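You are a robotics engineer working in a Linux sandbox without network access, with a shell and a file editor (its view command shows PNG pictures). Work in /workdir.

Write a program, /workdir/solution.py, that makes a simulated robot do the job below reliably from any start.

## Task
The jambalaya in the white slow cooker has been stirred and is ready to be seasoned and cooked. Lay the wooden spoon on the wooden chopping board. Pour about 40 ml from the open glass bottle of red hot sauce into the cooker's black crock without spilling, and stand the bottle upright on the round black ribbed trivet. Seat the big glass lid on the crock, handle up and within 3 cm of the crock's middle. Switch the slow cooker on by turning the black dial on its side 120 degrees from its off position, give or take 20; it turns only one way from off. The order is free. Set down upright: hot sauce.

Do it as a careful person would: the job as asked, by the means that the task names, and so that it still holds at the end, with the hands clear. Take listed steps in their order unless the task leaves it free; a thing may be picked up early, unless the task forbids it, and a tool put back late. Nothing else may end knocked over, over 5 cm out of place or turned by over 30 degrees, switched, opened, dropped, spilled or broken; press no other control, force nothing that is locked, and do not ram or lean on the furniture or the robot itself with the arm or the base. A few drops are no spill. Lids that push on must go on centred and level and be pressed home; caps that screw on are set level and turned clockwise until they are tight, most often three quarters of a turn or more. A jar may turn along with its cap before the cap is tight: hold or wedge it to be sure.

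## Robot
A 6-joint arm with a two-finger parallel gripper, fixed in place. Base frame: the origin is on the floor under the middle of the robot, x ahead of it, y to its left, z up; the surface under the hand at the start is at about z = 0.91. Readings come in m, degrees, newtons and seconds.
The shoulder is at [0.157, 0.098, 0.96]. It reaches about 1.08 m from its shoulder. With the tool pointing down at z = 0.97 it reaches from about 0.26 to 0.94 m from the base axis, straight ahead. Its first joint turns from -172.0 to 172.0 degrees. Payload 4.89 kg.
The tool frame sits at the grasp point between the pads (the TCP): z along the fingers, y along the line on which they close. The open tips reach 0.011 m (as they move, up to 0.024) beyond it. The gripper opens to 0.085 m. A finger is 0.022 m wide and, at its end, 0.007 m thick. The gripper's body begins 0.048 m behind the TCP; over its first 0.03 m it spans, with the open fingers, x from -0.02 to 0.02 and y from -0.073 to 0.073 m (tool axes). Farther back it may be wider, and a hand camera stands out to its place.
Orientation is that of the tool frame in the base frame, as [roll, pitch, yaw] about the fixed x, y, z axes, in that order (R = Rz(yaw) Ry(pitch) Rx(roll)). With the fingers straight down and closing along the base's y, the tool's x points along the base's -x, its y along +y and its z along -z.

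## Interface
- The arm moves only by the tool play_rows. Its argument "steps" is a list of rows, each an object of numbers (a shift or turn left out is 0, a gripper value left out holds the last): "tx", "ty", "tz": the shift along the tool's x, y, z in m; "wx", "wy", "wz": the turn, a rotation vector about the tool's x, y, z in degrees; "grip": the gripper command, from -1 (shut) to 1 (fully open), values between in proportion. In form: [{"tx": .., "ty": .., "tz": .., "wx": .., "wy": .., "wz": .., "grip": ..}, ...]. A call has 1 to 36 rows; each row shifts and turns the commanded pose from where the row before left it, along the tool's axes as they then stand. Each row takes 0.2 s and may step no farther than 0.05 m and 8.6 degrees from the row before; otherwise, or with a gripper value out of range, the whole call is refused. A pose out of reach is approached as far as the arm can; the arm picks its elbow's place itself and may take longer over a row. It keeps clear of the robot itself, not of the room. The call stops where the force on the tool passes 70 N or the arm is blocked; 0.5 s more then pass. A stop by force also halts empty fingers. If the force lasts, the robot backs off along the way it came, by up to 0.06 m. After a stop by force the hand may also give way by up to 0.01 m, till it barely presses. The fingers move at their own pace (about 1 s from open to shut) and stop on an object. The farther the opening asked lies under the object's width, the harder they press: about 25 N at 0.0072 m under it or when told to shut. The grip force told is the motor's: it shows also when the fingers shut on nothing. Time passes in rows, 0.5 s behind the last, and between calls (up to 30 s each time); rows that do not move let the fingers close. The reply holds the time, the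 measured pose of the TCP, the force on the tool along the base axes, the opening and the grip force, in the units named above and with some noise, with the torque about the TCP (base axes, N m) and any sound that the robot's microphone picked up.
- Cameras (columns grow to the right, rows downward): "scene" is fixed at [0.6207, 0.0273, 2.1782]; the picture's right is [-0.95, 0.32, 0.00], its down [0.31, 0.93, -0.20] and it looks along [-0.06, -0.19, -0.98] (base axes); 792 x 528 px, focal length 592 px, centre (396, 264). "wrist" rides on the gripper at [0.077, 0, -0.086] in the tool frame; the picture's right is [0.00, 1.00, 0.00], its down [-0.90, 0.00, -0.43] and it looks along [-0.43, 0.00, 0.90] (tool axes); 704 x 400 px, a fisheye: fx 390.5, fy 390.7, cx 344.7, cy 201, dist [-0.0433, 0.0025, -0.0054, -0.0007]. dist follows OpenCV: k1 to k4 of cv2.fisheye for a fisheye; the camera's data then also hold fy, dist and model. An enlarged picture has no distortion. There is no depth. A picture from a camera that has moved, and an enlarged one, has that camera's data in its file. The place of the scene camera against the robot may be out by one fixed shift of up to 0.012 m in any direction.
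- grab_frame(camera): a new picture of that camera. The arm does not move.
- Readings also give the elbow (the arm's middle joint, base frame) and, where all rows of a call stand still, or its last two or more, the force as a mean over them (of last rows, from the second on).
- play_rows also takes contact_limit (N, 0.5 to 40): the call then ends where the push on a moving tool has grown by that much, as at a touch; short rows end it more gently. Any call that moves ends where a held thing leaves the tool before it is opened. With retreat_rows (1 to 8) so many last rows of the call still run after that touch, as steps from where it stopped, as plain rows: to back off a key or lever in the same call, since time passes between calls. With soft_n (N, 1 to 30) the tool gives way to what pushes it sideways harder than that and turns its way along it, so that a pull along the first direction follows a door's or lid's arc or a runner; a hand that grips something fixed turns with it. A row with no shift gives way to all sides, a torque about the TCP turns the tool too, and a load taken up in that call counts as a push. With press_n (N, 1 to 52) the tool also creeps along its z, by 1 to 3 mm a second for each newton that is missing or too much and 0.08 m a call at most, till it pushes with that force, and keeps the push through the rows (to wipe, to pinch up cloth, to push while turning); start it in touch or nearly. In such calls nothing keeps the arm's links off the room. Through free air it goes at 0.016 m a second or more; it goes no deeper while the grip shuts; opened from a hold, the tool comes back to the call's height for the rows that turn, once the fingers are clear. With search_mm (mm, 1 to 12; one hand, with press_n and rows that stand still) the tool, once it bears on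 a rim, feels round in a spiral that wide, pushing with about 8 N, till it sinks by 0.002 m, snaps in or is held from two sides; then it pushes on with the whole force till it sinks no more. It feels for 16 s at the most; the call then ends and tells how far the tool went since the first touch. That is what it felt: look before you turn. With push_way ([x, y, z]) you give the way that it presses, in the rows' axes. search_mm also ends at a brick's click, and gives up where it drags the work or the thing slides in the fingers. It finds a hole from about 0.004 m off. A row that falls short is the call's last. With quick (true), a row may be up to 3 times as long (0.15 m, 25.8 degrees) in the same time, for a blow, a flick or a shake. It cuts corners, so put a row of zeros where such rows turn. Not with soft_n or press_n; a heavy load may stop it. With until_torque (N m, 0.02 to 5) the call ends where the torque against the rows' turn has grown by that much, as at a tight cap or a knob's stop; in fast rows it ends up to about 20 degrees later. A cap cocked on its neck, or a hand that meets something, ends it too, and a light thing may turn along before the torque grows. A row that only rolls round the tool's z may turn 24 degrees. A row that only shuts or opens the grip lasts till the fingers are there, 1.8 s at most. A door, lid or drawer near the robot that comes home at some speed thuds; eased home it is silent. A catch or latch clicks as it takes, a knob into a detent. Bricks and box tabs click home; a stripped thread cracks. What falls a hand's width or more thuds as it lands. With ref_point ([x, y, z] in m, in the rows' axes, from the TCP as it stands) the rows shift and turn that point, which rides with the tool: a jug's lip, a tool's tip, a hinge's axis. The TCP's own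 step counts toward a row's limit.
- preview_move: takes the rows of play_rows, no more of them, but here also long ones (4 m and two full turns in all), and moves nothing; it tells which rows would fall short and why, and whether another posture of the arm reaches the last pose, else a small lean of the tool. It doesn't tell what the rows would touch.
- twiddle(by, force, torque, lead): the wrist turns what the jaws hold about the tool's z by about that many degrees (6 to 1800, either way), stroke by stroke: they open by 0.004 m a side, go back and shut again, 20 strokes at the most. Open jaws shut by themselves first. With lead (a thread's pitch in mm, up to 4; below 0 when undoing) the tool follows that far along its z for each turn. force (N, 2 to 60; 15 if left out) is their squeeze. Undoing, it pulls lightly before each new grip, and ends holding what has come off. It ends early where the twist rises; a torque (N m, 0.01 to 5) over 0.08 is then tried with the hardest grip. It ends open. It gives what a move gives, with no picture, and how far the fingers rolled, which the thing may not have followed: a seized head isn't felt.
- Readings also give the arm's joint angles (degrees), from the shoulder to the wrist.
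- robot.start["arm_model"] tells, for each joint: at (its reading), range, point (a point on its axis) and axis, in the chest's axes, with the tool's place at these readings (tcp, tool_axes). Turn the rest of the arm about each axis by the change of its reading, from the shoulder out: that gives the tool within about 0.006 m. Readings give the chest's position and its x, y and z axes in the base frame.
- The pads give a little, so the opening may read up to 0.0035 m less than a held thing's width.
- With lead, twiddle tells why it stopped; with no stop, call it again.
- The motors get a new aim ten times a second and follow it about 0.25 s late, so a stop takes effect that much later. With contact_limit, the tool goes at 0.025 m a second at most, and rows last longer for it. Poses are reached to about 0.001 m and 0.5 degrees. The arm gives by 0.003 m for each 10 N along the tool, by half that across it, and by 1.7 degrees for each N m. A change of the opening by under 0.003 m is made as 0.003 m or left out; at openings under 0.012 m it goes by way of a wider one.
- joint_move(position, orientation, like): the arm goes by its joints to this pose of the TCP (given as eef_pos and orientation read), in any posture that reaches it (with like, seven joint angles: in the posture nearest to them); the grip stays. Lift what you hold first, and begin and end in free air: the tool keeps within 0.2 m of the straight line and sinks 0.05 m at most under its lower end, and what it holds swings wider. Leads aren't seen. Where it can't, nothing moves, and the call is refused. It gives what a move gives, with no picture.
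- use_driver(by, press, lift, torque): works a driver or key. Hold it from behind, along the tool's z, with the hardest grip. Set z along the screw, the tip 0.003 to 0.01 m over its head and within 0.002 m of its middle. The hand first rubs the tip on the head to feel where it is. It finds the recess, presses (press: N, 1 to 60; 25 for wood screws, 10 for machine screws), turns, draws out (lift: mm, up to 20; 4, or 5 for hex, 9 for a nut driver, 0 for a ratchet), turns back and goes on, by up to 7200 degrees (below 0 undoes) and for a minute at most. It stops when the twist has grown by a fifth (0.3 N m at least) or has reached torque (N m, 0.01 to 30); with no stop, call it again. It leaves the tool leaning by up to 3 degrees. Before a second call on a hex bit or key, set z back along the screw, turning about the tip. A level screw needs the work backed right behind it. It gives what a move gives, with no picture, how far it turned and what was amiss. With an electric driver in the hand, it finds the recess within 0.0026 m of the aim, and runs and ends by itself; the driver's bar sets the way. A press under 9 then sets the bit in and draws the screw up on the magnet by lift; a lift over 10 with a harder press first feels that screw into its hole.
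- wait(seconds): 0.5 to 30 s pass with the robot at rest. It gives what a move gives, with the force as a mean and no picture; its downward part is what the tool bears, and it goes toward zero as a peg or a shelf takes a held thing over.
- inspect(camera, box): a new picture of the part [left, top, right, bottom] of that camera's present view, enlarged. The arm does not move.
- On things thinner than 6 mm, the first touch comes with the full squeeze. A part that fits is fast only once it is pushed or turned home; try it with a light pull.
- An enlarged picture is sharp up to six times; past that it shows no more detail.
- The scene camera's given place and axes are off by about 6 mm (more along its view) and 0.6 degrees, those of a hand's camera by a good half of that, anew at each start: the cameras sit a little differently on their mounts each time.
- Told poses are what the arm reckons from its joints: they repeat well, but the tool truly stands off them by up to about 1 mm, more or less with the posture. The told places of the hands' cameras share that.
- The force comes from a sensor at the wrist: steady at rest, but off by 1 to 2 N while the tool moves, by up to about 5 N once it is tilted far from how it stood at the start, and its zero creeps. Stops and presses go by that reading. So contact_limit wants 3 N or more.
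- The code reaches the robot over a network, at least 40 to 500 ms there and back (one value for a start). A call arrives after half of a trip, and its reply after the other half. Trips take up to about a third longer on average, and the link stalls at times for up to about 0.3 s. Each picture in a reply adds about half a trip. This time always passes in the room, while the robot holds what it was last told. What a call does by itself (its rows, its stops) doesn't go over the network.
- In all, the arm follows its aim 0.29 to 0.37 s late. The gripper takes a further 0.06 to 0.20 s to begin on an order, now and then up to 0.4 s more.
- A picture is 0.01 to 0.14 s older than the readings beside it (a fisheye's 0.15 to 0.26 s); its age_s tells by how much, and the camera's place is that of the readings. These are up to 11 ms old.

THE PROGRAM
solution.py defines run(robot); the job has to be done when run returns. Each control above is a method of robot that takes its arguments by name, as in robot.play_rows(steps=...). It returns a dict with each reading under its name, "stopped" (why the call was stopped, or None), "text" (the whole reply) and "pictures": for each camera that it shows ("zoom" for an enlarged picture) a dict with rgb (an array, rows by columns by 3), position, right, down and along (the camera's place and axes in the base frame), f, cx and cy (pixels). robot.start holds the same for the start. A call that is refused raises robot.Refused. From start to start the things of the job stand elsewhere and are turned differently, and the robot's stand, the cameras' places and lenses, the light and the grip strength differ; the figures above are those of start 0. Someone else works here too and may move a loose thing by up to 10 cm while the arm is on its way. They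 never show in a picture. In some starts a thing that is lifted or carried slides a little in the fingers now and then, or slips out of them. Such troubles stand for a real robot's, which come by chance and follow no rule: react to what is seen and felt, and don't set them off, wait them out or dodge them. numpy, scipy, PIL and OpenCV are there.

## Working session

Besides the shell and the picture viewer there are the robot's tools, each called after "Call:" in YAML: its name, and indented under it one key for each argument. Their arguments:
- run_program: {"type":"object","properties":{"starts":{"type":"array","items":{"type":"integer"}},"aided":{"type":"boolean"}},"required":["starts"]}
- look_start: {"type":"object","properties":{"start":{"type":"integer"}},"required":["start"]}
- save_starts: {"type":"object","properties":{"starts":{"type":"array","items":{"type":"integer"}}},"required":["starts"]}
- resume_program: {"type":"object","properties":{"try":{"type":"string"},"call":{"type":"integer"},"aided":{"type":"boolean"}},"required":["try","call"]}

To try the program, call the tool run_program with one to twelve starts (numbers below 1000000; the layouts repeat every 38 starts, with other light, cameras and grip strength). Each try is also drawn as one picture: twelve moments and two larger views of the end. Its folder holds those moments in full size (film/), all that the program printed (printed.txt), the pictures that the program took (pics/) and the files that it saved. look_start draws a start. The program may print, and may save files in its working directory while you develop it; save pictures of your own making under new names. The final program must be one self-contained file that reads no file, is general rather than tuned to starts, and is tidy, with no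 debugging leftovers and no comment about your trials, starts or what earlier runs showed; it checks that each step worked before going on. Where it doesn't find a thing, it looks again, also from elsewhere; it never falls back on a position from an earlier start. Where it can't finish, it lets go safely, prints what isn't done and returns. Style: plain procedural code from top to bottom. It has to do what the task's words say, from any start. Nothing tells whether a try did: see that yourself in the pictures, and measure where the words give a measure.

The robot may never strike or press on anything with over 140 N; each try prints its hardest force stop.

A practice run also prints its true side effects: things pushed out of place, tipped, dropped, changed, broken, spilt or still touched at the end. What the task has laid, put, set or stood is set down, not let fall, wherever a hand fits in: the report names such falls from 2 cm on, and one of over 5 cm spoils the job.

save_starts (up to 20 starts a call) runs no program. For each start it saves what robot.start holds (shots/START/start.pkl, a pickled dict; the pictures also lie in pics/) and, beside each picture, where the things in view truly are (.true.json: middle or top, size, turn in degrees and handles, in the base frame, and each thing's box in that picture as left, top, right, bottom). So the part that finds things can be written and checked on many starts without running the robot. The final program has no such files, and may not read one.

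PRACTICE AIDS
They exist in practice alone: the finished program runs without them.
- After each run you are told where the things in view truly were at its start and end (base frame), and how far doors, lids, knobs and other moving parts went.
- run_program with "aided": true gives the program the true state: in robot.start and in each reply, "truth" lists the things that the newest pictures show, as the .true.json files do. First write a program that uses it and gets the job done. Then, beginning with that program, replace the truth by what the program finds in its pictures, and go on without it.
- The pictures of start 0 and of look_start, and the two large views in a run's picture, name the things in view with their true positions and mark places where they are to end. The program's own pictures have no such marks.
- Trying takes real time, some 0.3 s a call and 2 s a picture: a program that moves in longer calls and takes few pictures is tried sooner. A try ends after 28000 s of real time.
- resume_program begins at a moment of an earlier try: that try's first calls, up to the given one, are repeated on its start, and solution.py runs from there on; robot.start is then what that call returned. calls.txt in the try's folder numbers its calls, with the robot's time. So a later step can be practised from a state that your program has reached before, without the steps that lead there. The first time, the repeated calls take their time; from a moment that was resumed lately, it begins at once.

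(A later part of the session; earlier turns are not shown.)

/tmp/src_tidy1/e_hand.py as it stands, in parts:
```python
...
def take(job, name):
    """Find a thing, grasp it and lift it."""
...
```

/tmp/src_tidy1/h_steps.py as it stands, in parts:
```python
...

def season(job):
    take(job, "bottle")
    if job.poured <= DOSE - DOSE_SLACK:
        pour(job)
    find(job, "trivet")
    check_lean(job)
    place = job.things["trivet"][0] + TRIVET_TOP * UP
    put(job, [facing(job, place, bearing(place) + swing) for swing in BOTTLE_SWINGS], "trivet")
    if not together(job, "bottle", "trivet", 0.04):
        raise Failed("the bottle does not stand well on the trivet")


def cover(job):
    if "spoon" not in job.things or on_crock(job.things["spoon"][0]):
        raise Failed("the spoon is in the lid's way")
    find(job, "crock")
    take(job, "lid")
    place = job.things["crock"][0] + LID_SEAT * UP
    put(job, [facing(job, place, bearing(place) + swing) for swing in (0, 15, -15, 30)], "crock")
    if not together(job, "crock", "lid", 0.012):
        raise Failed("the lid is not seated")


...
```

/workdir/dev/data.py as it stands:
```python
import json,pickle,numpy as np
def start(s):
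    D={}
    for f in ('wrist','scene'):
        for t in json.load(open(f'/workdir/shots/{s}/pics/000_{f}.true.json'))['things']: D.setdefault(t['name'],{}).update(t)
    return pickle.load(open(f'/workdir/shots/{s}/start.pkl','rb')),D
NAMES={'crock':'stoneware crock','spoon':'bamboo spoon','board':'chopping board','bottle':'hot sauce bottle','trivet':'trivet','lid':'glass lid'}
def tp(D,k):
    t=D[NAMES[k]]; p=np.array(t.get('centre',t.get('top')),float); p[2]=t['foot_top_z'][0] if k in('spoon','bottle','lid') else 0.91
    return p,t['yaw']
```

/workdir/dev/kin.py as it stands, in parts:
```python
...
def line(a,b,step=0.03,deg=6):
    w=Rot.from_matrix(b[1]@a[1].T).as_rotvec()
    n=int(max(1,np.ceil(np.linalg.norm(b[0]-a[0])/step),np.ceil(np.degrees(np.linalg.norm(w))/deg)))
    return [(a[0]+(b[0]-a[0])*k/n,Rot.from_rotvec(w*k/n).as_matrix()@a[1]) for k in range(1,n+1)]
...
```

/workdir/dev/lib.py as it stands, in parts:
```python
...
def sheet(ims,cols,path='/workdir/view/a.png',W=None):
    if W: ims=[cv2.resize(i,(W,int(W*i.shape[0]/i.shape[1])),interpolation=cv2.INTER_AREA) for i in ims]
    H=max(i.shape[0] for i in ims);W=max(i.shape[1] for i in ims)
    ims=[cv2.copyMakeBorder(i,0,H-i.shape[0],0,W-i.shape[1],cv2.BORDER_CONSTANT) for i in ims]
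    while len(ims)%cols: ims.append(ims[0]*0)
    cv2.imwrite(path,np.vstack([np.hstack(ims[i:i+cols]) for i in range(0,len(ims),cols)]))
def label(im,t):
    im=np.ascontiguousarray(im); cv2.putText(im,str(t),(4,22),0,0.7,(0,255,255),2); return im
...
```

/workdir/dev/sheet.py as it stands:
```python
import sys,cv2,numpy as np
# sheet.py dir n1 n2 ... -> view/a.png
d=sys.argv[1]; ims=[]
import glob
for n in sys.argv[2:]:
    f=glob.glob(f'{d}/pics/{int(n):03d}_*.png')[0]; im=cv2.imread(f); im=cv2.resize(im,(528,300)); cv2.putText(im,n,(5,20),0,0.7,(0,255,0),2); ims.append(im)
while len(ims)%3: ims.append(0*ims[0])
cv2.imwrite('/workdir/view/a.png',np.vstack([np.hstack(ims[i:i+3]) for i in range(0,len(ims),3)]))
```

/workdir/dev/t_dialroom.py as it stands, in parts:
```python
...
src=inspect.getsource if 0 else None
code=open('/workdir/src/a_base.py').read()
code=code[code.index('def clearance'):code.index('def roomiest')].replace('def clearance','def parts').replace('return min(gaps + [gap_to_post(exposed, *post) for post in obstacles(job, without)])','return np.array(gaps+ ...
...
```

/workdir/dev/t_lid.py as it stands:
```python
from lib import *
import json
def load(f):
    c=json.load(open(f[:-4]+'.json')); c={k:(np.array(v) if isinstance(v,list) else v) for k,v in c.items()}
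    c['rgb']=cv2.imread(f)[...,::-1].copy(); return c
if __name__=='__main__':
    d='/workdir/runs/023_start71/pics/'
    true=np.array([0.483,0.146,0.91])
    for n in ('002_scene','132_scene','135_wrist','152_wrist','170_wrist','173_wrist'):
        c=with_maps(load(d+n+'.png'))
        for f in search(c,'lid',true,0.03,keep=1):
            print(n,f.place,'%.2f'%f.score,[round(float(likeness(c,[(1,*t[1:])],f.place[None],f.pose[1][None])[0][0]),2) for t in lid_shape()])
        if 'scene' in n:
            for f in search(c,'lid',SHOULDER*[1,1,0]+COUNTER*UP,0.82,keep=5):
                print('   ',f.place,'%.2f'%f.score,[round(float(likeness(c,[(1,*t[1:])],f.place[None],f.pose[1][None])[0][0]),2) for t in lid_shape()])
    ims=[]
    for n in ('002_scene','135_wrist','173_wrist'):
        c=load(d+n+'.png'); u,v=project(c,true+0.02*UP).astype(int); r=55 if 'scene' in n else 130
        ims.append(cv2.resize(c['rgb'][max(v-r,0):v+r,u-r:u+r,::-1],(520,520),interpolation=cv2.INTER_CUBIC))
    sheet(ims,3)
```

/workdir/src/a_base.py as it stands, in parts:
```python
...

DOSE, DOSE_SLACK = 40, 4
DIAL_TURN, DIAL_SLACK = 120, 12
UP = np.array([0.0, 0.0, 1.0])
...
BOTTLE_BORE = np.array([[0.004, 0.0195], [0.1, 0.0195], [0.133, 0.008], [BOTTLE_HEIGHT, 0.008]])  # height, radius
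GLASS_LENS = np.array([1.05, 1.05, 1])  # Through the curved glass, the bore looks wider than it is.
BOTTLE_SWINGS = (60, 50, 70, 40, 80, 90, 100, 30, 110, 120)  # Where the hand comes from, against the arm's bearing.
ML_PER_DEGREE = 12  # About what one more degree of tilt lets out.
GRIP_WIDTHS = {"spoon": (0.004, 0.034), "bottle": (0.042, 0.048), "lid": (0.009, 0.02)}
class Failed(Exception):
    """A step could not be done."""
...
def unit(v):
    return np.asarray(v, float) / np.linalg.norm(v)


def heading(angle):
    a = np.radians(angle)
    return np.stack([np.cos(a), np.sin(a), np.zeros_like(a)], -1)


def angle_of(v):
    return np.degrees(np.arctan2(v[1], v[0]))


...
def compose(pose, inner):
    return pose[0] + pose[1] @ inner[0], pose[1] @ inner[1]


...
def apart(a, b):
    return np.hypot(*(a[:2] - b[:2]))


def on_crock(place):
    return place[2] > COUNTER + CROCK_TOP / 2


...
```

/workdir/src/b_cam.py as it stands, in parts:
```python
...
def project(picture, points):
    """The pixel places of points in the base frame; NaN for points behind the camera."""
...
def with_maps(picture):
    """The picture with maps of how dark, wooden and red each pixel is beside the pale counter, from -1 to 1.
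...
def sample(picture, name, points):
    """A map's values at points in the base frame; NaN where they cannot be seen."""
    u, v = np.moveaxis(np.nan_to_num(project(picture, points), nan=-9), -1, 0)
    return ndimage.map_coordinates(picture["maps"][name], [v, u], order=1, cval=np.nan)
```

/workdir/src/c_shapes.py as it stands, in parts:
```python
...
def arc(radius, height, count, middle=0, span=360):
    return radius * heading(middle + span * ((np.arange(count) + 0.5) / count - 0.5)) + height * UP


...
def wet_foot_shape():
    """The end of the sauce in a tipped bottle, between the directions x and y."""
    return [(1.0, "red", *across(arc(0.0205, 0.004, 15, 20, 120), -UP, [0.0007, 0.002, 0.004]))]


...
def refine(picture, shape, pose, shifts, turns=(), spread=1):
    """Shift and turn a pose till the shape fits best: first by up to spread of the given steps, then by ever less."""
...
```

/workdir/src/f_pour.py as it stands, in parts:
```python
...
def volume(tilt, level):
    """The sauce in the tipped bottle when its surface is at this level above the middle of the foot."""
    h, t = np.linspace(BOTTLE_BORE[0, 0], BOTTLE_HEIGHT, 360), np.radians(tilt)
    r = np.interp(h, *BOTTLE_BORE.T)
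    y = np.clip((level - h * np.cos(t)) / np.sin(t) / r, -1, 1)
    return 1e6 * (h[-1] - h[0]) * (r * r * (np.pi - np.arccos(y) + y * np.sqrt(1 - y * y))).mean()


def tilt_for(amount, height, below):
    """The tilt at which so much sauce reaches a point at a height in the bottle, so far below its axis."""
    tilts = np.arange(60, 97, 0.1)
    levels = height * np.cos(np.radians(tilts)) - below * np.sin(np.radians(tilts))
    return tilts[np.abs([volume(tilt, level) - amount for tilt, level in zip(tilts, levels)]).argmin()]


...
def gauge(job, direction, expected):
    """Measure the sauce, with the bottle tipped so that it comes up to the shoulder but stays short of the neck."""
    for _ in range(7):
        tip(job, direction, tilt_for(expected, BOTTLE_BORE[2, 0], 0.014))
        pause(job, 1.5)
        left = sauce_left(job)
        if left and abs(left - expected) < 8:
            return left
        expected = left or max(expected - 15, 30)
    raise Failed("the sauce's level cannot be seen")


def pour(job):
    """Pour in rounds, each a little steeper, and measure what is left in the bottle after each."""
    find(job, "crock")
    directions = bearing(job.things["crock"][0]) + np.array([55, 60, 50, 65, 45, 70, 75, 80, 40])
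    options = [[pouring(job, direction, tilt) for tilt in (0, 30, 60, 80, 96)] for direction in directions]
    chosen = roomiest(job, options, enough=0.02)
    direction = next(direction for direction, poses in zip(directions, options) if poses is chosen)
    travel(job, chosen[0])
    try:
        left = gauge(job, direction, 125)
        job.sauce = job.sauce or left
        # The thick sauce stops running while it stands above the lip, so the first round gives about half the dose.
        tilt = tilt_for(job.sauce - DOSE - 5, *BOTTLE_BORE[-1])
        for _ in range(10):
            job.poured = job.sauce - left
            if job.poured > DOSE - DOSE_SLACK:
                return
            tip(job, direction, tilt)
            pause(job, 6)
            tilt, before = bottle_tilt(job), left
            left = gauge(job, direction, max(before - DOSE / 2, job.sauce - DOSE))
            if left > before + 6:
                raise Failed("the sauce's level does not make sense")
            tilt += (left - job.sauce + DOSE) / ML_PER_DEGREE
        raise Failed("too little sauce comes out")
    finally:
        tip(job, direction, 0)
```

Call:
run_program:
  starts: [25,20]
  aided: true

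```text
start 25: the program ran to its end; ended at 268 s after 134 calls; force stops 0; side effects: spilled 7 ml or g; hot sauce is still touched; something was spilt; picture: runs/028_start25/film.png
truly, at the start (base frame, m): bamboo spoon middle [0.73, -0.2, 1.113], turned 165.0 degrees; chopping board top [0.45, -0.59, 0.92], turned -93.0 degrees; hot sauce bottle middle [0.393, -0.35, 1.001], turned 94.0 degrees; stoneware crock middle [0.75, -0.2, 1.043], turned 161.0 degrees; trivet top [0.414, -0.095, 0.928], turned 103.0 degrees; glass lid middle [0.405, 0.203, 0.949], turned 179.0 degrees; crock rim top [0.75, -0.2, 1.097], turned -90.0 degrees; heat dial middle [0.793, -0.074, 0.978], turned to 0.0 degrees (shut 0.0, open 180.0)
truly, at the end (base frame, m): bamboo spoon middle [0.73, -0.2, 1.113], turned 165.0 degrees; chopping board top [0.45, -0.59, 0.92], turned -93.0 degrees; hot sauce bottle middle [0.742, -0.183, 1.309], turned 115.0 degrees; stoneware crock middle [0.75, -0.2, 1.043], turned 161.0 degrees; trivet top [0.414, -0.095, 0.928], turned 103.0 degrees; glass lid middle [0.405, 0.203, 0.949], turned 179.0 degrees; crock rim top [0.75, -0.2, 1.097], turned -90.0 degrees; heat dial middle [0.793, -0.074, 0.978], turned to 0.0 degrees (shut 0.0, open 180.0); slow cooker middle [0.75, -0.2, 0.998], turned 161.0 degrees
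truly, parts that move: heat dial turns from 0 (shut) to 180 (open) degrees: 0 at the start, 0 to 0 on the way, 0 at the end; top island drawer unit drawer slides from 0 (shut) to 475 (open) mm: 0 at the start, 0 to 0 on the way, 0 at the end; second island drawer unit drawer slides from 0 (shut) to 475 (open) mm: 0 at the start, 0 to 0 on the way, 0 at the end; kitchen timer's dial turns from 0 (shut) to 355 (open) degrees: 0 at the start, 0 to 0 on the way, 0 at the end
  tilt 0.2 None
first 119.04215205047703 60.0
  tilt 50.0 117.85098805907587
  tilt 54.8 118.37537577452844
  tilt 60.1 118.70552284407549
pour at 85.8
  tilt 71.3 92.75807601319318
  tilt 71.3 92.75807601319318
  tilt 69.6 92.24920542245664
  tilt 67.4 90.89067511067167
  tilt 64.2 89.50134974066349
  tilt 0.1 None
  tilt 64.2 90.05498127683134
  tilt 67.3 90.64008841417055
  tilt 69.7 91.99167532613738
  tilt 71.4 92.13692376940956
pour at 87.5
  tilt 76.8 80.67952260282813
  tilt 76.3 80.99115748964229
  tilt 74.9 78.5616355212318
  tilt 72.3 78.0445086915756
  tilt 69.7 76.80944099258747
  tilt 0.3 None
  tilt 69.2 77.3167805437866
  tilt 72.9 78.03024667200789
  tilt 74.6 78.89951111920317
  tilt 76.3 79.7852454434802
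  tilt 0.1 None

start 20: the program ran to its end; ended at 244 s after 138 calls; force stops 0; side effects: hot sauce is still touched; picture: runs/028_start20/film.png
truly, at the start (base frame, m): bamboo spoon middle [0.78, -0.25, 1.113], turned 165.0 degrees; chopping board top [0.5, -0.64, 0.92], turned -93.0 degrees; hot sauce bottle middle [0.484, -0.384, 1.001], turned 56.0 degrees; stoneware crock middle [0.8, -0.25, 1.043], turned 161.0 degrees; trivet top [0.44, -0.098, 0.928], turned 168.0 degrees; glass lid middle [0.457, 0.239, 0.949], turned -15.0 degrees; crock rim top [0.8, -0.25, 1.097], turned -90.0 degrees; heat dial middle [0.843, -0.124, 0.978], turned to 0.0 degrees (shut 0.0, open 180.0); trivet middle [0.44, -0.098, 0.919], turned 168.0 degrees
truly, at the end (base frame, m): bamboo spoon middle [0.78, -0.25, 1.113], turned 165.0 degrees; hot sauce bottle middle [0.788, -0.233, 1.309], turned 95.0 degrees; stoneware crock middle [0.8, -0.25, 1.043], turned 161.0 degrees; trivet top [0.44, -0.098, 0.928], turned 168.0 degrees; glass lid middle [0.457, 0.239, 0.949], turned -15.0 degrees; crock rim top [0.8, -0.25, 1.097], turned -90.0 degrees; heat dial middle [0.843, -0.124, 0.978], turned to 0.0 degrees (shut 0.0, open 180.0); slow cooker middle [0.8, -0.25, 0.998], turned 161.0 degrees
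truly, parts that move: heat dial turns from 0 (shut) to 180 (open) degrees: 0 at the start, 0 to 0 on the way, 0 at the end; top island drawer unit drawer slides from 0 (shut) to 475 (open) mm: 0 at the start, 0 to 0 on the way, 0 at the end; second island drawer unit drawer slides from 0 (shut) to 475 (open) mm: 0 at the start, 0 to 0 on the way, 0 at the end; kitchen timer's dial turns from 0 (shut) to 355 (open) degrees: 0 at the start, 0 to 0 on the way, 0 at the end
  tilt 0.2 None
first 98.67881992977692 71.50000000000017
  tilt 61.4 96.72640079139741
  tilt 66.4 96.94889016886684
  tilt 71.3 97.74088194588845
pour at 87.7
  tilt 76.8 72.26499860760902
  tilt 76.8 72.24544249975983
  tilt 74.3 71.36651872698774
  tilt 72.5 71.6080436805006
  tilt 69.7 71.38454911669021
  tilt 0.2 None
  tilt 69.5 73.02696423712752
  tilt 72.9 73.21322056160375
  tilt 74.5 72.80815450641788
  tilt 76.9 73.31502821323512
pour at 89.0
  tilt 80.5 60.3524214186314
  tilt 80.3 62.347549314909415
  tilt 78.4 63.645885248475146
  tilt 76.5 64.21627268734913
  tilt 73.4 62.6567863991384
  tilt 0.3 None
  tilt 73.4 62.646161355105676
  tilt 76.3 62.968431962657355
  tilt 78.6 63.91881976052748
  tilt 80.6 63.20396993997622
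  tilt 0.1 None
```

```bash
cd /workdir/dev && cat > t_gauge5.py <<'EOF'
from lib import *
for d in sys.argv[1:]:
  print(d)
  for c,tool,grip,left,tm in pickle.load(open(f'../runs/{d}/shots.pkl','rb')):
    pic=with_maps(c); place,rotation=compose(tool,grip); t=np.degrees(np.arccos(rotation[2,2]))
    toward = rotation.T @ (c["position"] - place)
    x, y = rotation @ heading(angle_of(toward)), rotation @ heading(angle_of(toward) + 90)
    fit=refine(pic, wet_foot_shape(), (place, np.column_stack([x, (-np.sign(y[2]) if t>5 else 1) * y, rotation[:, 2]])), [0.002 * rotation[:, 2]], spread=12)
    dz=(fit.place-place)@rotation[:,2]; place=fit.place
    eye=rotation.T@(c['position']-place); res=[]
    R=c['rgb'].astype(np.float32); pic['maps']['t']=cv2.GaussianBlur(np.log((R[...,0]+4)/(R[...,1:].mean(2)+4)),(0,0),1)
    if t<5:
        hs=np.arange(0.04,0.11,0.0002)
        v=np.nanmean([sample(pic,'t',place+(0.0205*heading(angle_of(eye)+a)+hs[:,None]*UP)@rotation.T) for a in np.linspace(-30,5,8)],axis=0)
        g=ndimage.gaussian_filter1d(np.nan_to_num(v),2,order=1); k=g.argmin()
        print('  upright %.1f mm  %.1f ml  dz %.1f'%(hs[k]*1e3,(hs[k]-0.004)*1194.6,dz*1e3)); continue
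    for h in np.arange(0.03,0.111,0.01):
        w=arc(np.interp(h,*BOTTLE_BORE.T),h,240,angle_of(eye),110); z=w@rotation[2]; o=np.argsort(z); w=w[o]; z=z[o]
        v=np.mean([sample(pic,'t',place+(w*GLASS_LENS+dh*np.array([0,0,1.])-dh*rotation[2,2]*unit(rotation[2]*[1,1,0])/np.sin(np.radians(t)))@rotation.T) for dh in(-0.002,0,0.002)],axis=0)
        g=ndimage.gaussian_filter1d(np.nan_to_num(v),2.5,order=1); k=g[6:-6].argmin()+6
        V=volume(t,z[k]); res.append(V if g[k]<-0.02 and abs(V-(left or V))<20 else np.nan)
    print('  %.1f'%t,np.round(res,1),left and round(left,1),'dz %.1f'%(dz*1e3))
EOF
python t_gauge5.py 028_start25 028_start20
```

```text
028_start25
  upright 101.4 mm  116.4 ml  dz 2.0
  63.4 [ 16.3  15.2  23.4  33.5  44.4  54.2 119.  118.3 108.8] None dz 2.1
  50.0 [  nan   nan   nan   nan   nan   nan 118.1 117.3 118.1] 117.9 dz 1.9
  54.8 [  nan   nan   nan   nan   nan   nan 118.5 117.9 118.4] 118.4 dz 1.8
  60.1 [  nan   nan   nan   nan   nan   nan 118.8 118.  117.1] 118.7 dz 2.2
  71.3 [ nan  nan 93.9 93.  93.1 92.7 92.6 92.2 90.7] 92.8 dz 1.5
  71.3 [ nan  nan 93.9 93.4 93.1 92.7 92.6 92.2 90.7] 92.8 dz 1.5
  69.6 [ nan  nan 93.3 93.  92.4 92.1 92.  91.4 91.1] 92.2 dz 1.3
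  67.4 [ nan  nan 91.9 91.2 91.1 90.7 90.6 90.6 90.8] 90.9 dz 1.7
  64.2 [ nan  nan  nan 91.1 90.4 90.2 89.7 89.6  nan] 89.5 dz 2.0
  upright 76.4 mm  86.5 ml  dz 2.1
  64.2 [ nan  nan  nan 91.5 90.9 90.7 90.4 90.   nan] 90.1 dz 1.8
  67.3 [ nan  nan 91.8 91.3 90.9 90.5 90.5 90.3 90.3] 90.6 dz 1.8
  69.7 [ nan  nan 93.3 92.8 92.3 91.9 91.8 91.5 90.6] 92.0 dz 1.4
  71.4 [ nan  nan 93.5 92.9 92.5 92.  91.9 91.5 90.2] 92.1 dz 1.3
  76.8 [81.6 81.4 81.6 80.8 80.3 80.4 79.9 79.6  nan] 80.7 dz 1.0
  76.3 [82.3 82.  82.1 81.6 80.9 81.2 80.5 80.5 79.6] 81.0 dz 1.1
  74.9 [80.3 80.2 80.1 79.6 79.3 78.9 78.7 78.3 76.9] 78.6 dz 1.5
  72.3 [80.5 79.8 79.7 79.4 79.1 78.4 78.4 78.  77.7] 78.0 dz 1.8
  69.7 [77.  78.7 78.4 77.9 77.8 77.3 76.8 76.6  nan] 76.8 dz 1.5
  upright 64.8 mm  72.6 ml  dz 2.1
  69.2 [ nan 79.1 78.8 78.6 78.  77.7 77.6 76.9  nan] 77.3 dz 1.8
  72.9 [79.8 79.6 79.  78.7 78.6 78.  78.1 77.8 77.4] 78.0 dz 1.5
  74.6 [81.3 80.6 80.4 80.1 80.  79.3 79.3 78.6 76.1] 78.9 dz 1.5
  76.3 [81.6 81.2 81.2 80.7 80.  79.7 79.6 79.7 78.6] 79.8 dz 1.5
  upright 64.8 mm  72.6 ml  dz 1.8
028_start20
  upright 84.4 mm  96.0 ml  dz 0.0
  63.0 [ nan  nan  nan 97.2 96.9 96.6 96.5 96.4 96.8] None dz 0.3
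  72.4 [ nan  nan 99.4 99.  98.9 99.  98.3 98.1 98.7] None dz 0.3
  61.4 [ nan  nan  nan 96.3 96.8 96.5 96.2 96.3 98.1] 96.7 dz 0.5
  66.4 [ nan  nan  nan 97.5 97.1 97.1 96.8 96.6 95.5] 96.9 dz 0.0
  71.3 [ nan  nan 98.6 98.2 97.9 97.7 97.6 97.1 97.9] 97.7 dz 0.2
  76.8 [72.4 72.6 72.4 72.6 54.2 62.6 72.3 72.3 71.9] 72.3 dz 0.1
  76.8 [72.4 72.  72.4 72.5 72.  62.6 72.3 71.7 71.5] 72.2 dz 0.0
  74.3 [71.7 71.7 71.6 71.8 71.8 65.2 71.2 71.1 69.3] 71.4 dz 0.1
  72.5 [71.6 71.2 71.3 71.5 71.6 70.8 72.  71.2 73.6] 71.6 dz 0.1
  69.7 [71.9 71.8 71.6 71.7 71.6 70.9 59.3 70.2  nan] 71.4 dz 0.5
  upright 62.0 mm  69.3 ml  dz 0.8
  69.5 [74.8 74.7 74.  73.8 73.9 73.1 77.3 66.6  nan] 73.0 dz -1.5
  72.9 [75.4 74.6 74.6 74.2 74.  73.4 72.7 72.8 73.1] 73.2 dz -1.3
  74.5 [75.  74.7 74.6 74.1 73.9 73.3 73.  54.3 71.6] 72.8 dz -1.6
  76.9 [75.4 75.2 75.  74.5 73.9 55.8 73.5  nan 71.7] 73.3 dz -1.7
  80.5 [71.7 68.6 66.6 66.4 65.5 48.9 61.   nan 60.1] 60.4 dz -1.8
  80.3 [70.1 70.4 69.8 68.5 66.5 49.9 62.2  nan 61.8] 62.3 dz -2.2
  78.4 [65.  64.8 64.9 64.4 63.9 52.4 62.7 44.3 58.5] 63.6 dz -1.5
  76.5 [64.9 65.  64.8 64.4 64.7 64.  64.1 49.5 62.5] 64.2 dz -1.5
  73.4 [64.3 64.1 63.8 63.4 63.6 63.  70.  56.7  nan] 62.7 dz -1.3
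  upright 57.2 mm  63.6 ml  dz -0.9
  73.4 [64.3 64.1 63.8 63.9 63.5 63.  69.5 56.4  nan] 62.6 dz -1.3
  76.3 [63.7 63.9 63.8 63.6 63.4 62.8 63.2 48.7 61.6] 63.0 dz -1.8
  78.6 [66.  65.6 65.7 65.1 64.4 63.9 63.6 44.4 63.4] 63.9 dz -1.8
  80.6 [64.9 64.8 64.6 64.3 64.1 48.6 63.2  nan 62.7] 63.2 dz -1.3
  upright 57.2 mm  63.6 ml  dz -0.7
```

```bash
cd /workdir && python - <<'EOF'
def sub(path, old, new):
    s = open(path).read()
    assert s.count(old) == 1, (path, old, s.count(old))
    open(path, 'w').write(s.replace(old, new))
sub('src/f_pour.py','BOTTLE_BORE[2, 0], 0.014))','BOTTLE_BORE[2, 0], 0.019))')
sub('src/f_pour.py','left = gauge(job, direction, 125)','left = gauge(job, direction, 105)')
sub('src/a_base.py','ML_PER_DEGREE = 12','ML_PER_DEGREE = 10')
sub('src/a_base.py','DOSE, DOSE_SLACK = 40, 4','DOSE, DOSE_SLACK = 40, 3')
sub('src/h_steps.py','''def season(job):
    take(job, "bottle")
''','''def check_crock_clear(job):
    if "spoon" not in job.things or on_crock(job.things["spoon"][0]):
        raise Failed("the spoon is in the way")


def season(job):
    check_crock_clear(job)
    take(job, "bottle")
''')
sub('src/h_steps.py','''    if "spoon" not in job.things or on_crock(job.things["spoon"][0]):
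        raise Failed("the spoon is in the lid's way")
''','''    check_crock_clear(job)
''')
EOF
cd dev; python - <<'EOF'
from lib import *
for v in (45,50,60,70,80,90,105,120): print(v,tilt_for(v,0.133,0.019).round(1),tilt_for(v,0.133,0.014).round(1),tilt_for(v,0.183,0.008).round(1))
EOF
```

```text
45 79.3 82.9 88.6
50 78.4 82.0 88.0
60 76.5 80.1 87.0
70 74.6 78.3 86.0
80 72.5 76.4 85.0
90 69.8 74.1 83.9
105 63.7 68.9 82.2
120 60.0 60.0 80.1
```

```bash
cd /workdir && python - <<'EOF'
def sub(path, old, new):
    s = open(path).read()
    assert s.count(old) == 1, (path, old, s.count(old))
    open(path, 'w').write(s.replace(old, new))
sub('src/f_pour.py','so the first round gives about half the dose.','so the first round stays short of the dose.')
EOF
dev/mk.sh; awk 'length>120' solution.py; cd dev; python fake.py 0 0 | grep -c Done; python - <<'EOF'
import ast,re
src=open('/workdir/solution.py').read(); t=ast.parse(src)
names=[n.id for n in ast.walk(t) if isinstance(n,ast.Name) and isinstance(n.ctx,ast.Load)]
defs=[n.name for n in t.body if isinstance(n,(ast.FunctionDef,ast.ClassDef))]+[x.id for n in t.body if isinstance(n,ast.Assign) for x in ast.walk(n.targets[0]) if isinstance(x,ast.Name)]
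print('unused',[d for d in defs if d not in names]); print(re.findall(r'truth|open\(|pickle',src))
EOF
```

```text
 1175  7261 55491 solution.py
38
unused ['run']
[]
```

Call:
run_program:
  starts: [63,67,50,64,58,51]
  aided: false

```text
start 63: the program ran to its end; ended at 367 s after 178 calls; force stops 0; side effects: none; picture: runs/029_start63/film.png
truly, at the start (base frame, m): bamboo spoon middle [0.73, -0.2, 1.113], turned 165.0 degrees; chopping board top [0.45, -0.59, 0.92], turned -93.0 degrees; hot sauce bottle middle [0.393, -0.35, 1.001], turned 94.0 degrees; stoneware crock middle [0.75, -0.2, 1.043], turned 161.0 degrees; trivet top [0.414, -0.095, 0.928], turned 103.0 degrees; glass lid middle [0.405, 0.203, 0.949], turned 179.0 degrees; crock rim top [0.75, -0.2, 1.097], turned -90.0 degrees; heat dial middle [0.793, -0.074, 0.978], turned to 0.0 degrees (shut 0.0, open 180.0); trivet middle [0.414, -0.095, 0.919], turned 103.0 degrees
truly, at the end (base frame, m): bamboo spoon middle [0.451, -0.596, 0.925], turned 90.0 degrees; chopping board top [0.45, -0.59, 0.92], turned -93.0 degrees; hot sauce bottle middle [0.416, -0.095, 1.019], turned 119.0 degrees; stoneware crock middle [0.75, -0.2, 1.043], turned 161.0 degrees; glass lid middle [0.747, -0.201, 1.136], turned 164.0 degrees; crock rim top [0.75, -0.2, 1.097], turned -90.0 degrees; heat dial middle [0.794, -0.074, 0.978], turned to 120.5 degrees (shut 0.0, open 180.0); slow cooker middle [0.75, -0.2, 0.998], turned 161.0 degrees
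truly, parts that move: heat dial turns from 0 (shut) to 180 (open) degrees: 0 at the start, 0 to 120.5 on the way, 120.5 at the end; kitchen timer's dial turns from 0 (shut) to 355 (open) degrees: 0 at the start, 0 to 0 on the way, 0 at the end; top island drawer unit drawer slides from 0 (shut) to 475 (open) mm: 0 at the start, 0 to 0 on the way, 0 at the end; second island drawer unit drawer slides from 0 (shut) to 475 (open) mm: 0 at the start, 0 to 0 on the way, 0 at the end
the lid is no longer where it was
Done. 43 ml were poured.

start 67: the program ran to its end; ended at 408 s after 216 calls; force stops 0; side effects: none; picture: runs/029_start67/film.png
truly, at the start (base frame, m): bamboo spoon middle [0.73, -0.2, 1.113], turned 165.0 degrees; chopping board top [0.45, -0.59, 0.92], turned -93.0 degrees; hot sauce bottle middle [0.326, -0.323, 1.001], turned -141.0 degrees; stoneware crock middle [0.75, -0.2, 1.043], turned 161.0 degrees; trivet top [0.423, -0.055, 0.928], turned -5.0 degrees; glass lid middle [0.394, 0.193, 0.949], turned 88.0 degrees; crock rim top [0.75, -0.2, 1.097], turned -90.0 degrees; heat dial middle [0.793, -0.074, 0.978], turned to 0.0 degrees (shut 0.0, open 180.0)
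truly, at the end (base frame, m): bamboo spoon middle [0.458, -0.6, 0.925], turned 89.0 degrees; chopping board top [0.45, -0.59, 0.92], turned -93.0 degrees; hot sauce bottle middle [0.425, -0.049, 1.019], turned -143.0 degrees; stoneware crock middle [0.751, -0.2, 1.043], turned 160.0 degrees; trivet top [0.423, -0.055, 0.928], turned -5.0 degrees; glass lid middle [0.751, -0.199, 1.136], turned -17.0 degrees; crock rim top [0.751, -0.2, 1.097], turned -91.0 degrees; heat dial middle [0.796, -0.074, 0.978], turned to 120.9 degrees (shut 0.0, open 180.0); slow cooker middle [0.751, -0.2, 0.998], turned 160.0 degrees
truly, parts that move: heat dial turns from 0 (shut) to 180 (open) degrees: 0 at the start, 0 to 121.4 on the way, 120.9 at the end; kitchen timer's dial turns from 0 (shut) to 355 (open) degrees: 0 at the start, 0 to 0 on the way, 0 at the end; top island drawer unit drawer slides from 0 (shut) to 475 (open) mm: 0 at the start, 0 to 0 on the way, 0 at the end; second island drawer unit drawer slides from 0 (shut) to 475 (open) mm: 0 at the start, 0 to 0 on the way, 0 at the end
the spoon slipped
the spoon slipped
Done. 37 ml were poured.

start 50: the program ran to its end; ended at 373 s after 176 calls; force stops 0; side effects: none; picture: runs/029_start50/film.png
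truly, at the start (base frame, m): bamboo spoon middle [0.73, -0.25, 1.113], turned 165.0 degrees; chopping board top [0.45, -0.64, 0.92], turned -93.0 degrees; hot sauce bottle middle [0.408, -0.412, 1.001], turned 96.0 degrees; stoneware crock middle [0.75, -0.25, 1.043], turned 161.0 degrees; trivet top [0.423, -0.209, 0.928], turned 170.0 degrees; glass lid middle [0.431, 0.128, 0.949], turned 15.0 degrees; crock rim top [0.75, -0.25, 1.097], turned -90.0 degrees; heat dial middle [0.793, -0.124, 0.978], turned to 0.0 degrees (shut 0.0, open 180.0); trivet middle [0.423, -0.209, 0.919], turned 170.0 degrees
truly, at the end (base frame, m): bamboo spoon middle [0.44, -0.652, 0.925], turned 90.0 degrees; chopping board top [0.45, -0.64, 0.92], turned -93.0 degrees; hot sauce bottle middle [0.431, -0.201, 1.019], turned 106.0 degrees; stoneware crock middle [0.75, -0.25, 1.043], turned 161.0 degrees; glass lid middle [0.748, -0.25, 1.136], turned -20.0 degrees; crock rim top [0.75, -0.25, 1.097], turned -90.0 degrees; slow cooker middle [0.75, -0.25, 0.998], turned 161.0 degrees
truly, parts that move: heat dial turns from 0 (shut) to 180 (open) degrees: 0 at the start, 0 to 122.3 on the way, 120.3 at the end; kitchen timer's dial turns from 0 (shut) to 355 (open) degrees: 0 at the start, 0 to 0 on the way, 0 at the end; top island drawer unit drawer slides from 0 (shut) to 475 (open) mm: 0 at the start, 0 to 0 on the way, 0 at the end; second island drawer unit drawer slides from 0 (shut) to 475 (open) mm: 0 at the start, 0 to 0 on the way, 0 at the end
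the lid is no longer where it was
Done. 39 ml were poured.

start 64: the program ran to its end; ended at 310 s after 157 calls; force stops 0; side effects: none; picture: runs/029_start64/film.png
truly, at the start (base frame, m): bamboo spoon middle [0.73, -0.2, 1.113], turned 165.0 degrees; chopping board top [0.45, -0.59, 0.92], turned -93.0 degrees; hot sauce bottle middle [0.472, -0.329, 1.001], turned -174.0 degrees; stoneware crock middle [0.75, -0.2, 1.043], turned 161.0 degrees; trivet top [0.412, -0.17, 0.928], turned 94.0 degrees; glass lid middle [0.4, 0.156, 0.949], turned 104.0 degrees; crock rim top [0.75, -0.2, 1.097], turned -90.0 degrees; heat dial middle [0.793, -0.074, 0.978], turned to 0.0 degrees (shut 0.0, open 180.0)
truly, at the end (base frame, m): bamboo spoon middle [0.452, -0.591, 0.925], turned 90.0 degrees; chopping board top [0.45, -0.59, 0.92], turned -93.0 degrees; hot sauce bottle middle [0.413, -0.171, 1.019], turned -161.0 degrees; stoneware crock middle [0.75, -0.2, 1.043], turned 161.0 degrees; trivet top [0.412, -0.17, 0.928], turned 94.0 degrees; glass lid middle [0.749, -0.201, 1.136], turned -16.0 degrees; crock rim top [0.75, -0.2, 1.097], turned -90.0 degrees; heat dial middle [0.793, -0.074, 0.978], turned to 119.9 degrees (shut 0.0, open 180.0); slow cooker middle [0.75, -0.2, 0.998], turned 161.0 degrees
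truly, parts that move: heat dial turns from 0 (shut) to 180 (open) degrees: 0 at the start, 0 to 123.8 on the way, 119.9 at the end; kitchen timer's dial turns from 0 (shut) to 355 (open) degrees: 0 at the start, 0 to 0 on the way, 0 at the end; top island drawer unit drawer slides from 0 (shut) to 475 (open) mm: 0 at the start, 0 to 0 on the way, 0 at the end; second island drawer unit drawer slides from 0 (shut) to 475 (open) mm: 0 at the start, 0 to 0 on the way, 0 at the end
Done. 37 ml were poured.

start 58: the program ran to its end; ended at 356 s after 166 calls; force stops 0; side effects: none; picture: runs/029_start58/film.png
truly, at the start (base frame, m): bamboo spoon middle [0.78, -0.25, 1.113], turned 165.0 degrees; chopping board top [0.5, -0.64, 0.92], turned -93.0 degrees; hot sauce bottle middle [0.484, -0.384, 1.001], turned 56.0 degrees; stoneware crock middle [0.8, -0.25, 1.043], turned 161.0 degrees; trivet top [0.44, -0.098, 0.928], turned 168.0 degrees; glass lid middle [0.457, 0.239, 0.949], turned -15.0 degrees; crock rim top [0.8, -0.25, 1.097], turned -90.0 degrees; heat dial middle [0.843, -0.124, 0.978], turned to 0.0 degrees (shut 0.0, open 180.0); trivet middle [0.44, -0.098, 0.919], turned 168.0 degrees
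truly, at the end (base frame, m): bamboo spoon middle [0.494, -0.628, 0.925], turned 90.0 degrees; chopping board top [0.5, -0.64, 0.92], turned -93.0 degrees; hot sauce bottle middle [0.447, -0.09, 1.019], turned 86.0 degrees; stoneware crock middle [0.8, -0.25, 1.043], turned 161.0 degrees; trivet top [0.44, -0.098, 0.928], turned 168.0 degrees; glass lid middle [0.801, -0.25, 1.136], turned -18.0 degrees; crock rim top [0.8, -0.25, 1.097], turned -90.0 degrees; slow cooker middle [0.8, -0.25, 0.998], turned 161.0 degrees
truly, parts that move: heat dial turns from 0 (shut) to 180 (open) degrees: 0 at the start, 0 to 120.6 on the way, 120.6 at the end; kitchen timer's dial turns from 0 (shut) to 355 (open) degrees: 0 at the start, 0 to 0 on the way, 0 at the end; top island drawer unit drawer slides from 0 (shut) to 475 (open) mm: 0 at the start, 0 to 0 on the way, 0 at the end; second island drawer unit drawer slides from 0 (shut) to 475 (open) mm: 0 at the start, 0 to 0 on the way, 0 at the end
Done. 42 ml were poured.

start 51: the program ran to its end; ended at 351 s after 167 calls; force stops 0; side effects: none; picture: runs/029_start51/film.png
truly, at the start (base frame, m): bamboo spoon middle [0.73, -0.25, 1.113], turned 165.0 degrees; chopping board top [0.45, -0.64, 0.92], turned -93.0 degrees; hot sauce bottle middle [0.384, -0.4, 1.001], turned 42.0 degrees; stoneware crock middle [0.75, -0.25, 1.043], turned 161.0 degrees; trivet top [0.377, -0.187, 0.928], turned 99.0 degrees; glass lid middle [0.425, 0.129, 0.949], turned 153.0 degrees; crock rim top [0.75, -0.25, 1.097], turned -90.0 degrees; heat dial middle [0.793, -0.124, 0.978], turned to 0.0 degrees (shut 0.0, open 180.0); trivet middle [0.377, -0.187, 0.919], turned 99.0 degrees
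truly, at the end (base frame, m): bamboo spoon middle [0.455, -0.642, 0.925], turned 90.0 degrees; chopping board top [0.45, -0.64, 0.92], turned -93.0 degrees; hot sauce bottle middle [0.381, -0.189, 1.019], turned 52.0 degrees; stoneware crock middle [0.749, -0.25, 1.043], turned 161.0 degrees; trivet top [0.377, -0.187, 0.928], turned 99.0 degrees; glass lid middle [0.749, -0.251, 1.136], turned 160.0 degrees; crock rim top [0.749, -0.25, 1.097], turned -90.0 degrees; heat dial middle [0.792, -0.123, 0.978], turned to 119.2 degrees (shut 0.0, open 180.0); slow cooker middle [0.749, -0.25, 0.998], turned 161.0 degrees
truly, parts that move: heat dial turns from 0 (shut) to 180 (open) degrees: 0 at the start, 0 to 119.2 on the way, 119.2 at the end; kitchen timer's dial turns from 0 (shut) to 355 (open) degrees: 0 at the start, 0 to 0 on the way, 0 at the end; top island drawer unit drawer slides from 0 (shut) to 475 (open) mm: 0 at the start, 0 to 0 on the way, 0 at the end; second island drawer unit drawer slides from 0 (shut) to 475 (open) mm: 0 at the start, 0 to 0 on the way, 0 at the end
Done. 42 ml were poured.
```

```bash
cd /workdir/dev && cat > t_amount.py <<'EOF'
from lib import *
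from t_lid import load
# run x0 y0 x1 y1 ...
ims=[]; A=sys.argv[1:]
for d,*p in [A[i:i+5] for i in range(0,len(A),5)]:
    p=np.array(p,float); files=sorted(glob.glob(f'/workdir/runs/{d}/pics/*.png')); z=[i for i,f in enumerate(files) if 'zoom' in f]
    pair=[]
    for fs,pl,pick in ((files[:z[0]],np.array([*p[:2],0.91]),-1),(files[z[-1]+1:],np.array([*p[2:],0.928]),0)):
        cs=[c for c in (load(f) for f in fs if 'wrist' in f) if apart(pl,c['position'])<0.2 and abs(c['position'][2]-pl[2]-0.08)<0.05]
        if not cs: pair.append(np.zeros((400,140,3),np.uint8)); continue
        c=cs[pick]; a=angle_of(c['position']-pl)
        H,An=np.mgrid[0.115:0.035:-0.0002,-70:70:1.0]
        uv=project(c,pl+H[...,None]*UP+np.interp(H,[0.1,0.133],[0.0205,0.0085])[...,None]*heading(a+An)).astype(np.float32)
        pair.append(cv2.remap(c['rgb'][...,::-1].copy(),uv[...,0],uv[...,1],cv2.INTER_CUBIC)[:400])
    im=np.hstack(pair)
    for h in range(40,115,5):
        y=int((115-h)*5); cv2.line(im,(132,y),(148,y),(255,255,0),1)
        if h%10==0: cv2.putText(im,str(h),(148,y+3),0,0.35,(255,255,0),1)
    ims.append(label(im,d))
sheet(ims,6)
EOF
python t_amount.py 029_start63 .393 -.35 .416 -.095 029_start67 .326 -.323 .425 -.049 029_start50 .408 -.412 .431 -.201 029_start64 .472 -.329 .413 -.171 029_start58 .484 -.384 .447 -.09 029_start51 .384 -.4 .381 -.189
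```

```text
(no output)
```

View /workdir/view/a.png

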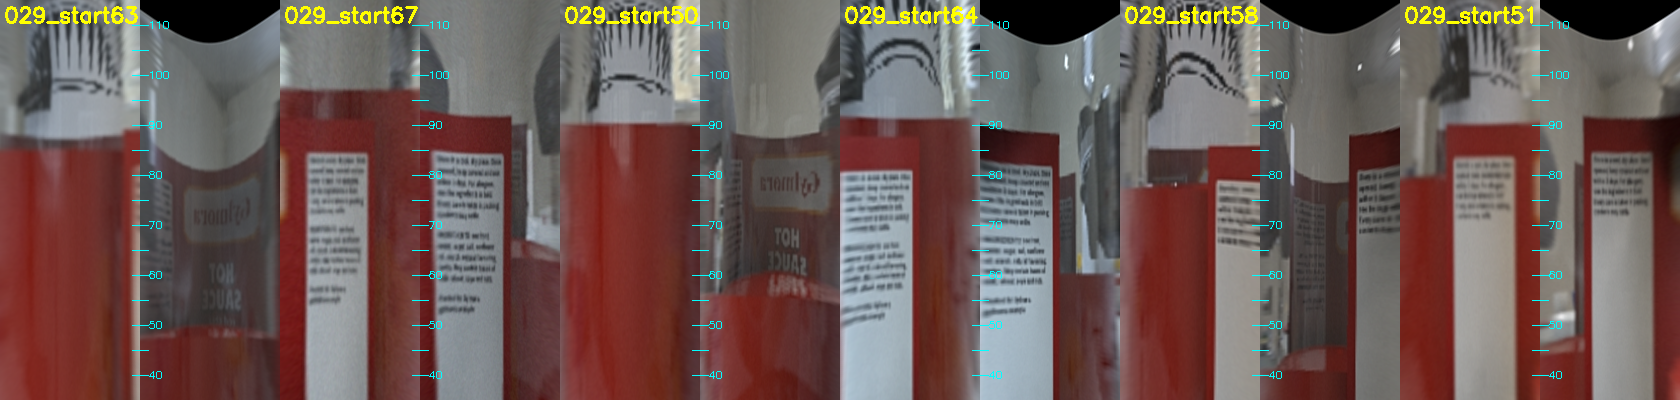

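View /workdir/runs/029_start67/film.png

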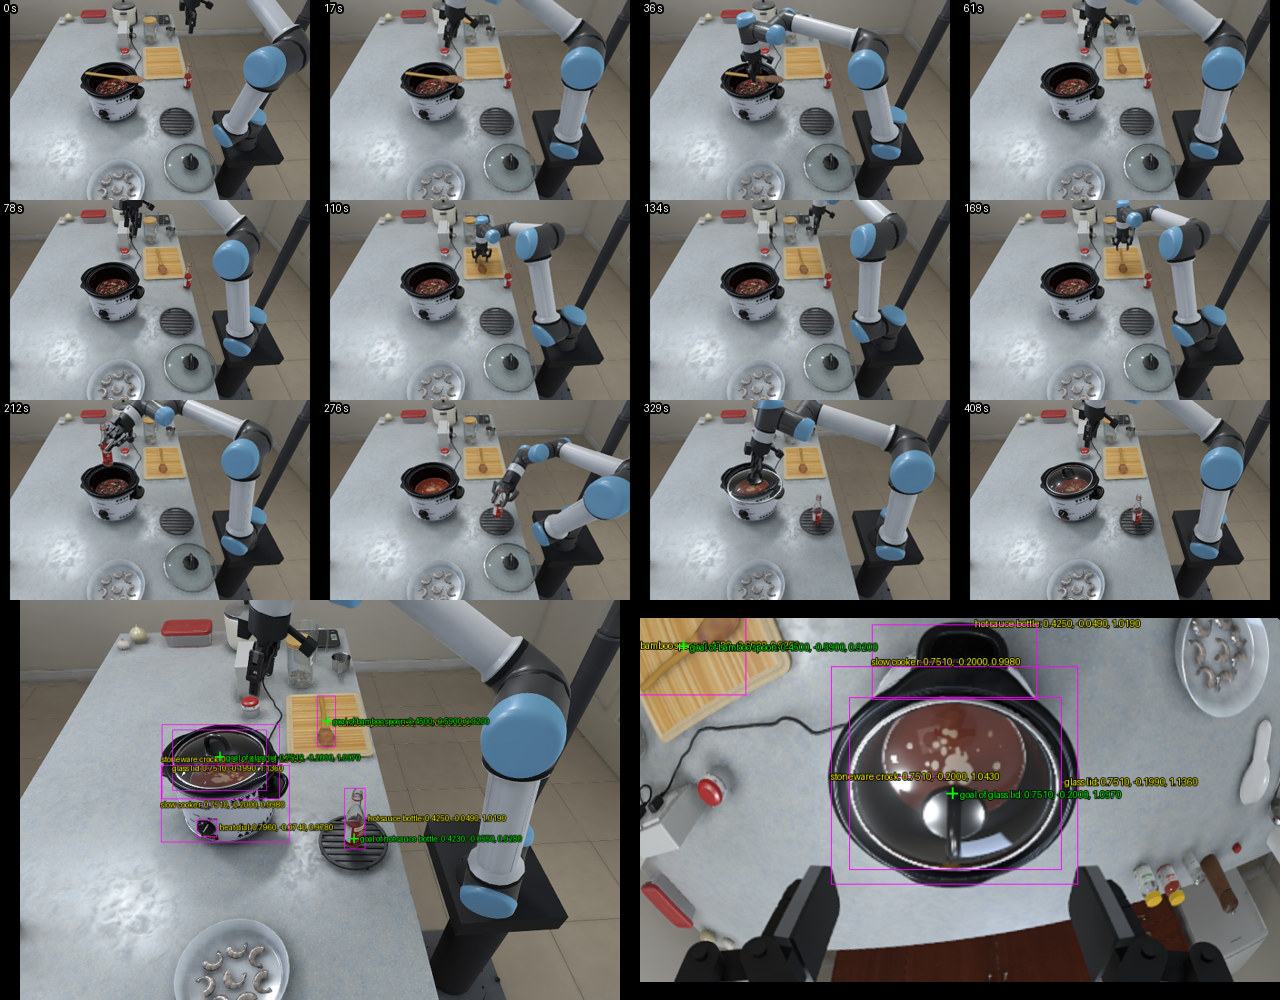

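```bash
cd /workdir && sed -n 18,100p runs/029_start67/calls.txt | tr '\n' ';'; echo; ls runs/029_start67/pics/*.png | xargs -n1 basename | head -32 | tr '\n' ' '; python dev/sheet.py runs/029_start67 $(ls runs/029_start67/pics/*.png | xargs -n1 basename | sed -n 7,24p | cut -c1-3)
```

```text
18 26.7 s grab_frame;19 29.1 s play_rows;20 30.3 s wait;21 30.4 s grab_frame;22 32.9 s play_rows;23 35.9 s play_rows;24 37.6 s play_rows;25 41.1 s play_rows;26 48.9 s play_rows;27 50.8 s play_rows;28 53.1 s play_rows;29 54.9 s play_rows;30 59.4 s play_rows;31 60.5 s wait;32 60.6 s grab_frame;33 64.6 s play_rows;34 65.8 s wait;35 65.9 s grab_frame;36 69.8 s play_rows;37 71.0 s wait;38 71.2 s grab_frame;39 74.2 s play_rows;40 75.3 s wait;41 75.5 s grab_frame;42 77.6 s wait;43 77.7 s grab_frame;44 91.9 s play_rows;45 93.0 s wait;46 93.1 s grab_frame;47 95.3 s play_rows;48 96.5 s wait;49 96.7 s grab_frame;50 98.5 s play_rows;51 100.0 s play_rows;52 101.2 s wait;53 101.3 s grab_frame;54 103.7 s play_rows;55 104.9 s wait;56 105.0 s grab_frame;57 107.4 s play_rows;58 110.5 s play_rows;59 111.4 s play_rows;60 113.3 s play_rows;61 115.6 s play_rows;62 117.5 s play_rows;63 119.8 s play_rows;64 121.6 s play_rows;65 126.3 s play_rows;66 127.5 s wait;67 127.7 s grab_frame;68 131.6 s play_rows;69 132.7 s wait;70 132.9 s grab_frame;71 134.2 s play_rows;72 135.3 s wait;73 135.4 s grab_frame;74 139.2 s play_rows;75 140.4 s wait;76 140.5 s grab_frame;77 142.4 s play_rows;78 143.9 s play_rows;79 145.1 s wait;80 145.2 s grab_frame;81 147.7 s play_rows;82 148.8 s wait;83 148.9 s grab_frame;84 151.3 s play_rows;85 154.2 s play_rows;86 156.0 s play_rows;87 159.5 s play_rows;88 160.7 s play_rows;89 164.8 s play_rows;90 166.6 s play_rows;91 168.9 s play_rows;92 170.7 s play_rows;93 173.6 s play_rows;94 174.8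 s wait;95 174.9 s grab_frame;96 179.1 s play_rows;97 180.3 s wait;98 180.4 s grab_frame;99 182.5 s play_rows;100 183.7 s wait;
000_scene.png 000_wrist.png 002_scene.png 006_wrist.png 010_wrist.png 014_wrist.png 017_wrist.png 022_wrist.png 026_wrist.png 042_wrist.png 046_wrist.png 050_wrist.png 053_wrist.png 056_scene.png 060_wrist.png 063_wrist.png 068_wrist.png 072_wrist.png 086_wrist.png 089_wrist.png 093_wrist.png 096_wrist.png 101_wrist.png 104_wrist.png 119_wrist.png 123_wrist.png 126_wrist.png 130_wrist.png 134_wrist.png 142_wrist.png 148_zoom.png 155_zoom.png xargs: basename: terminated by signal 13
```

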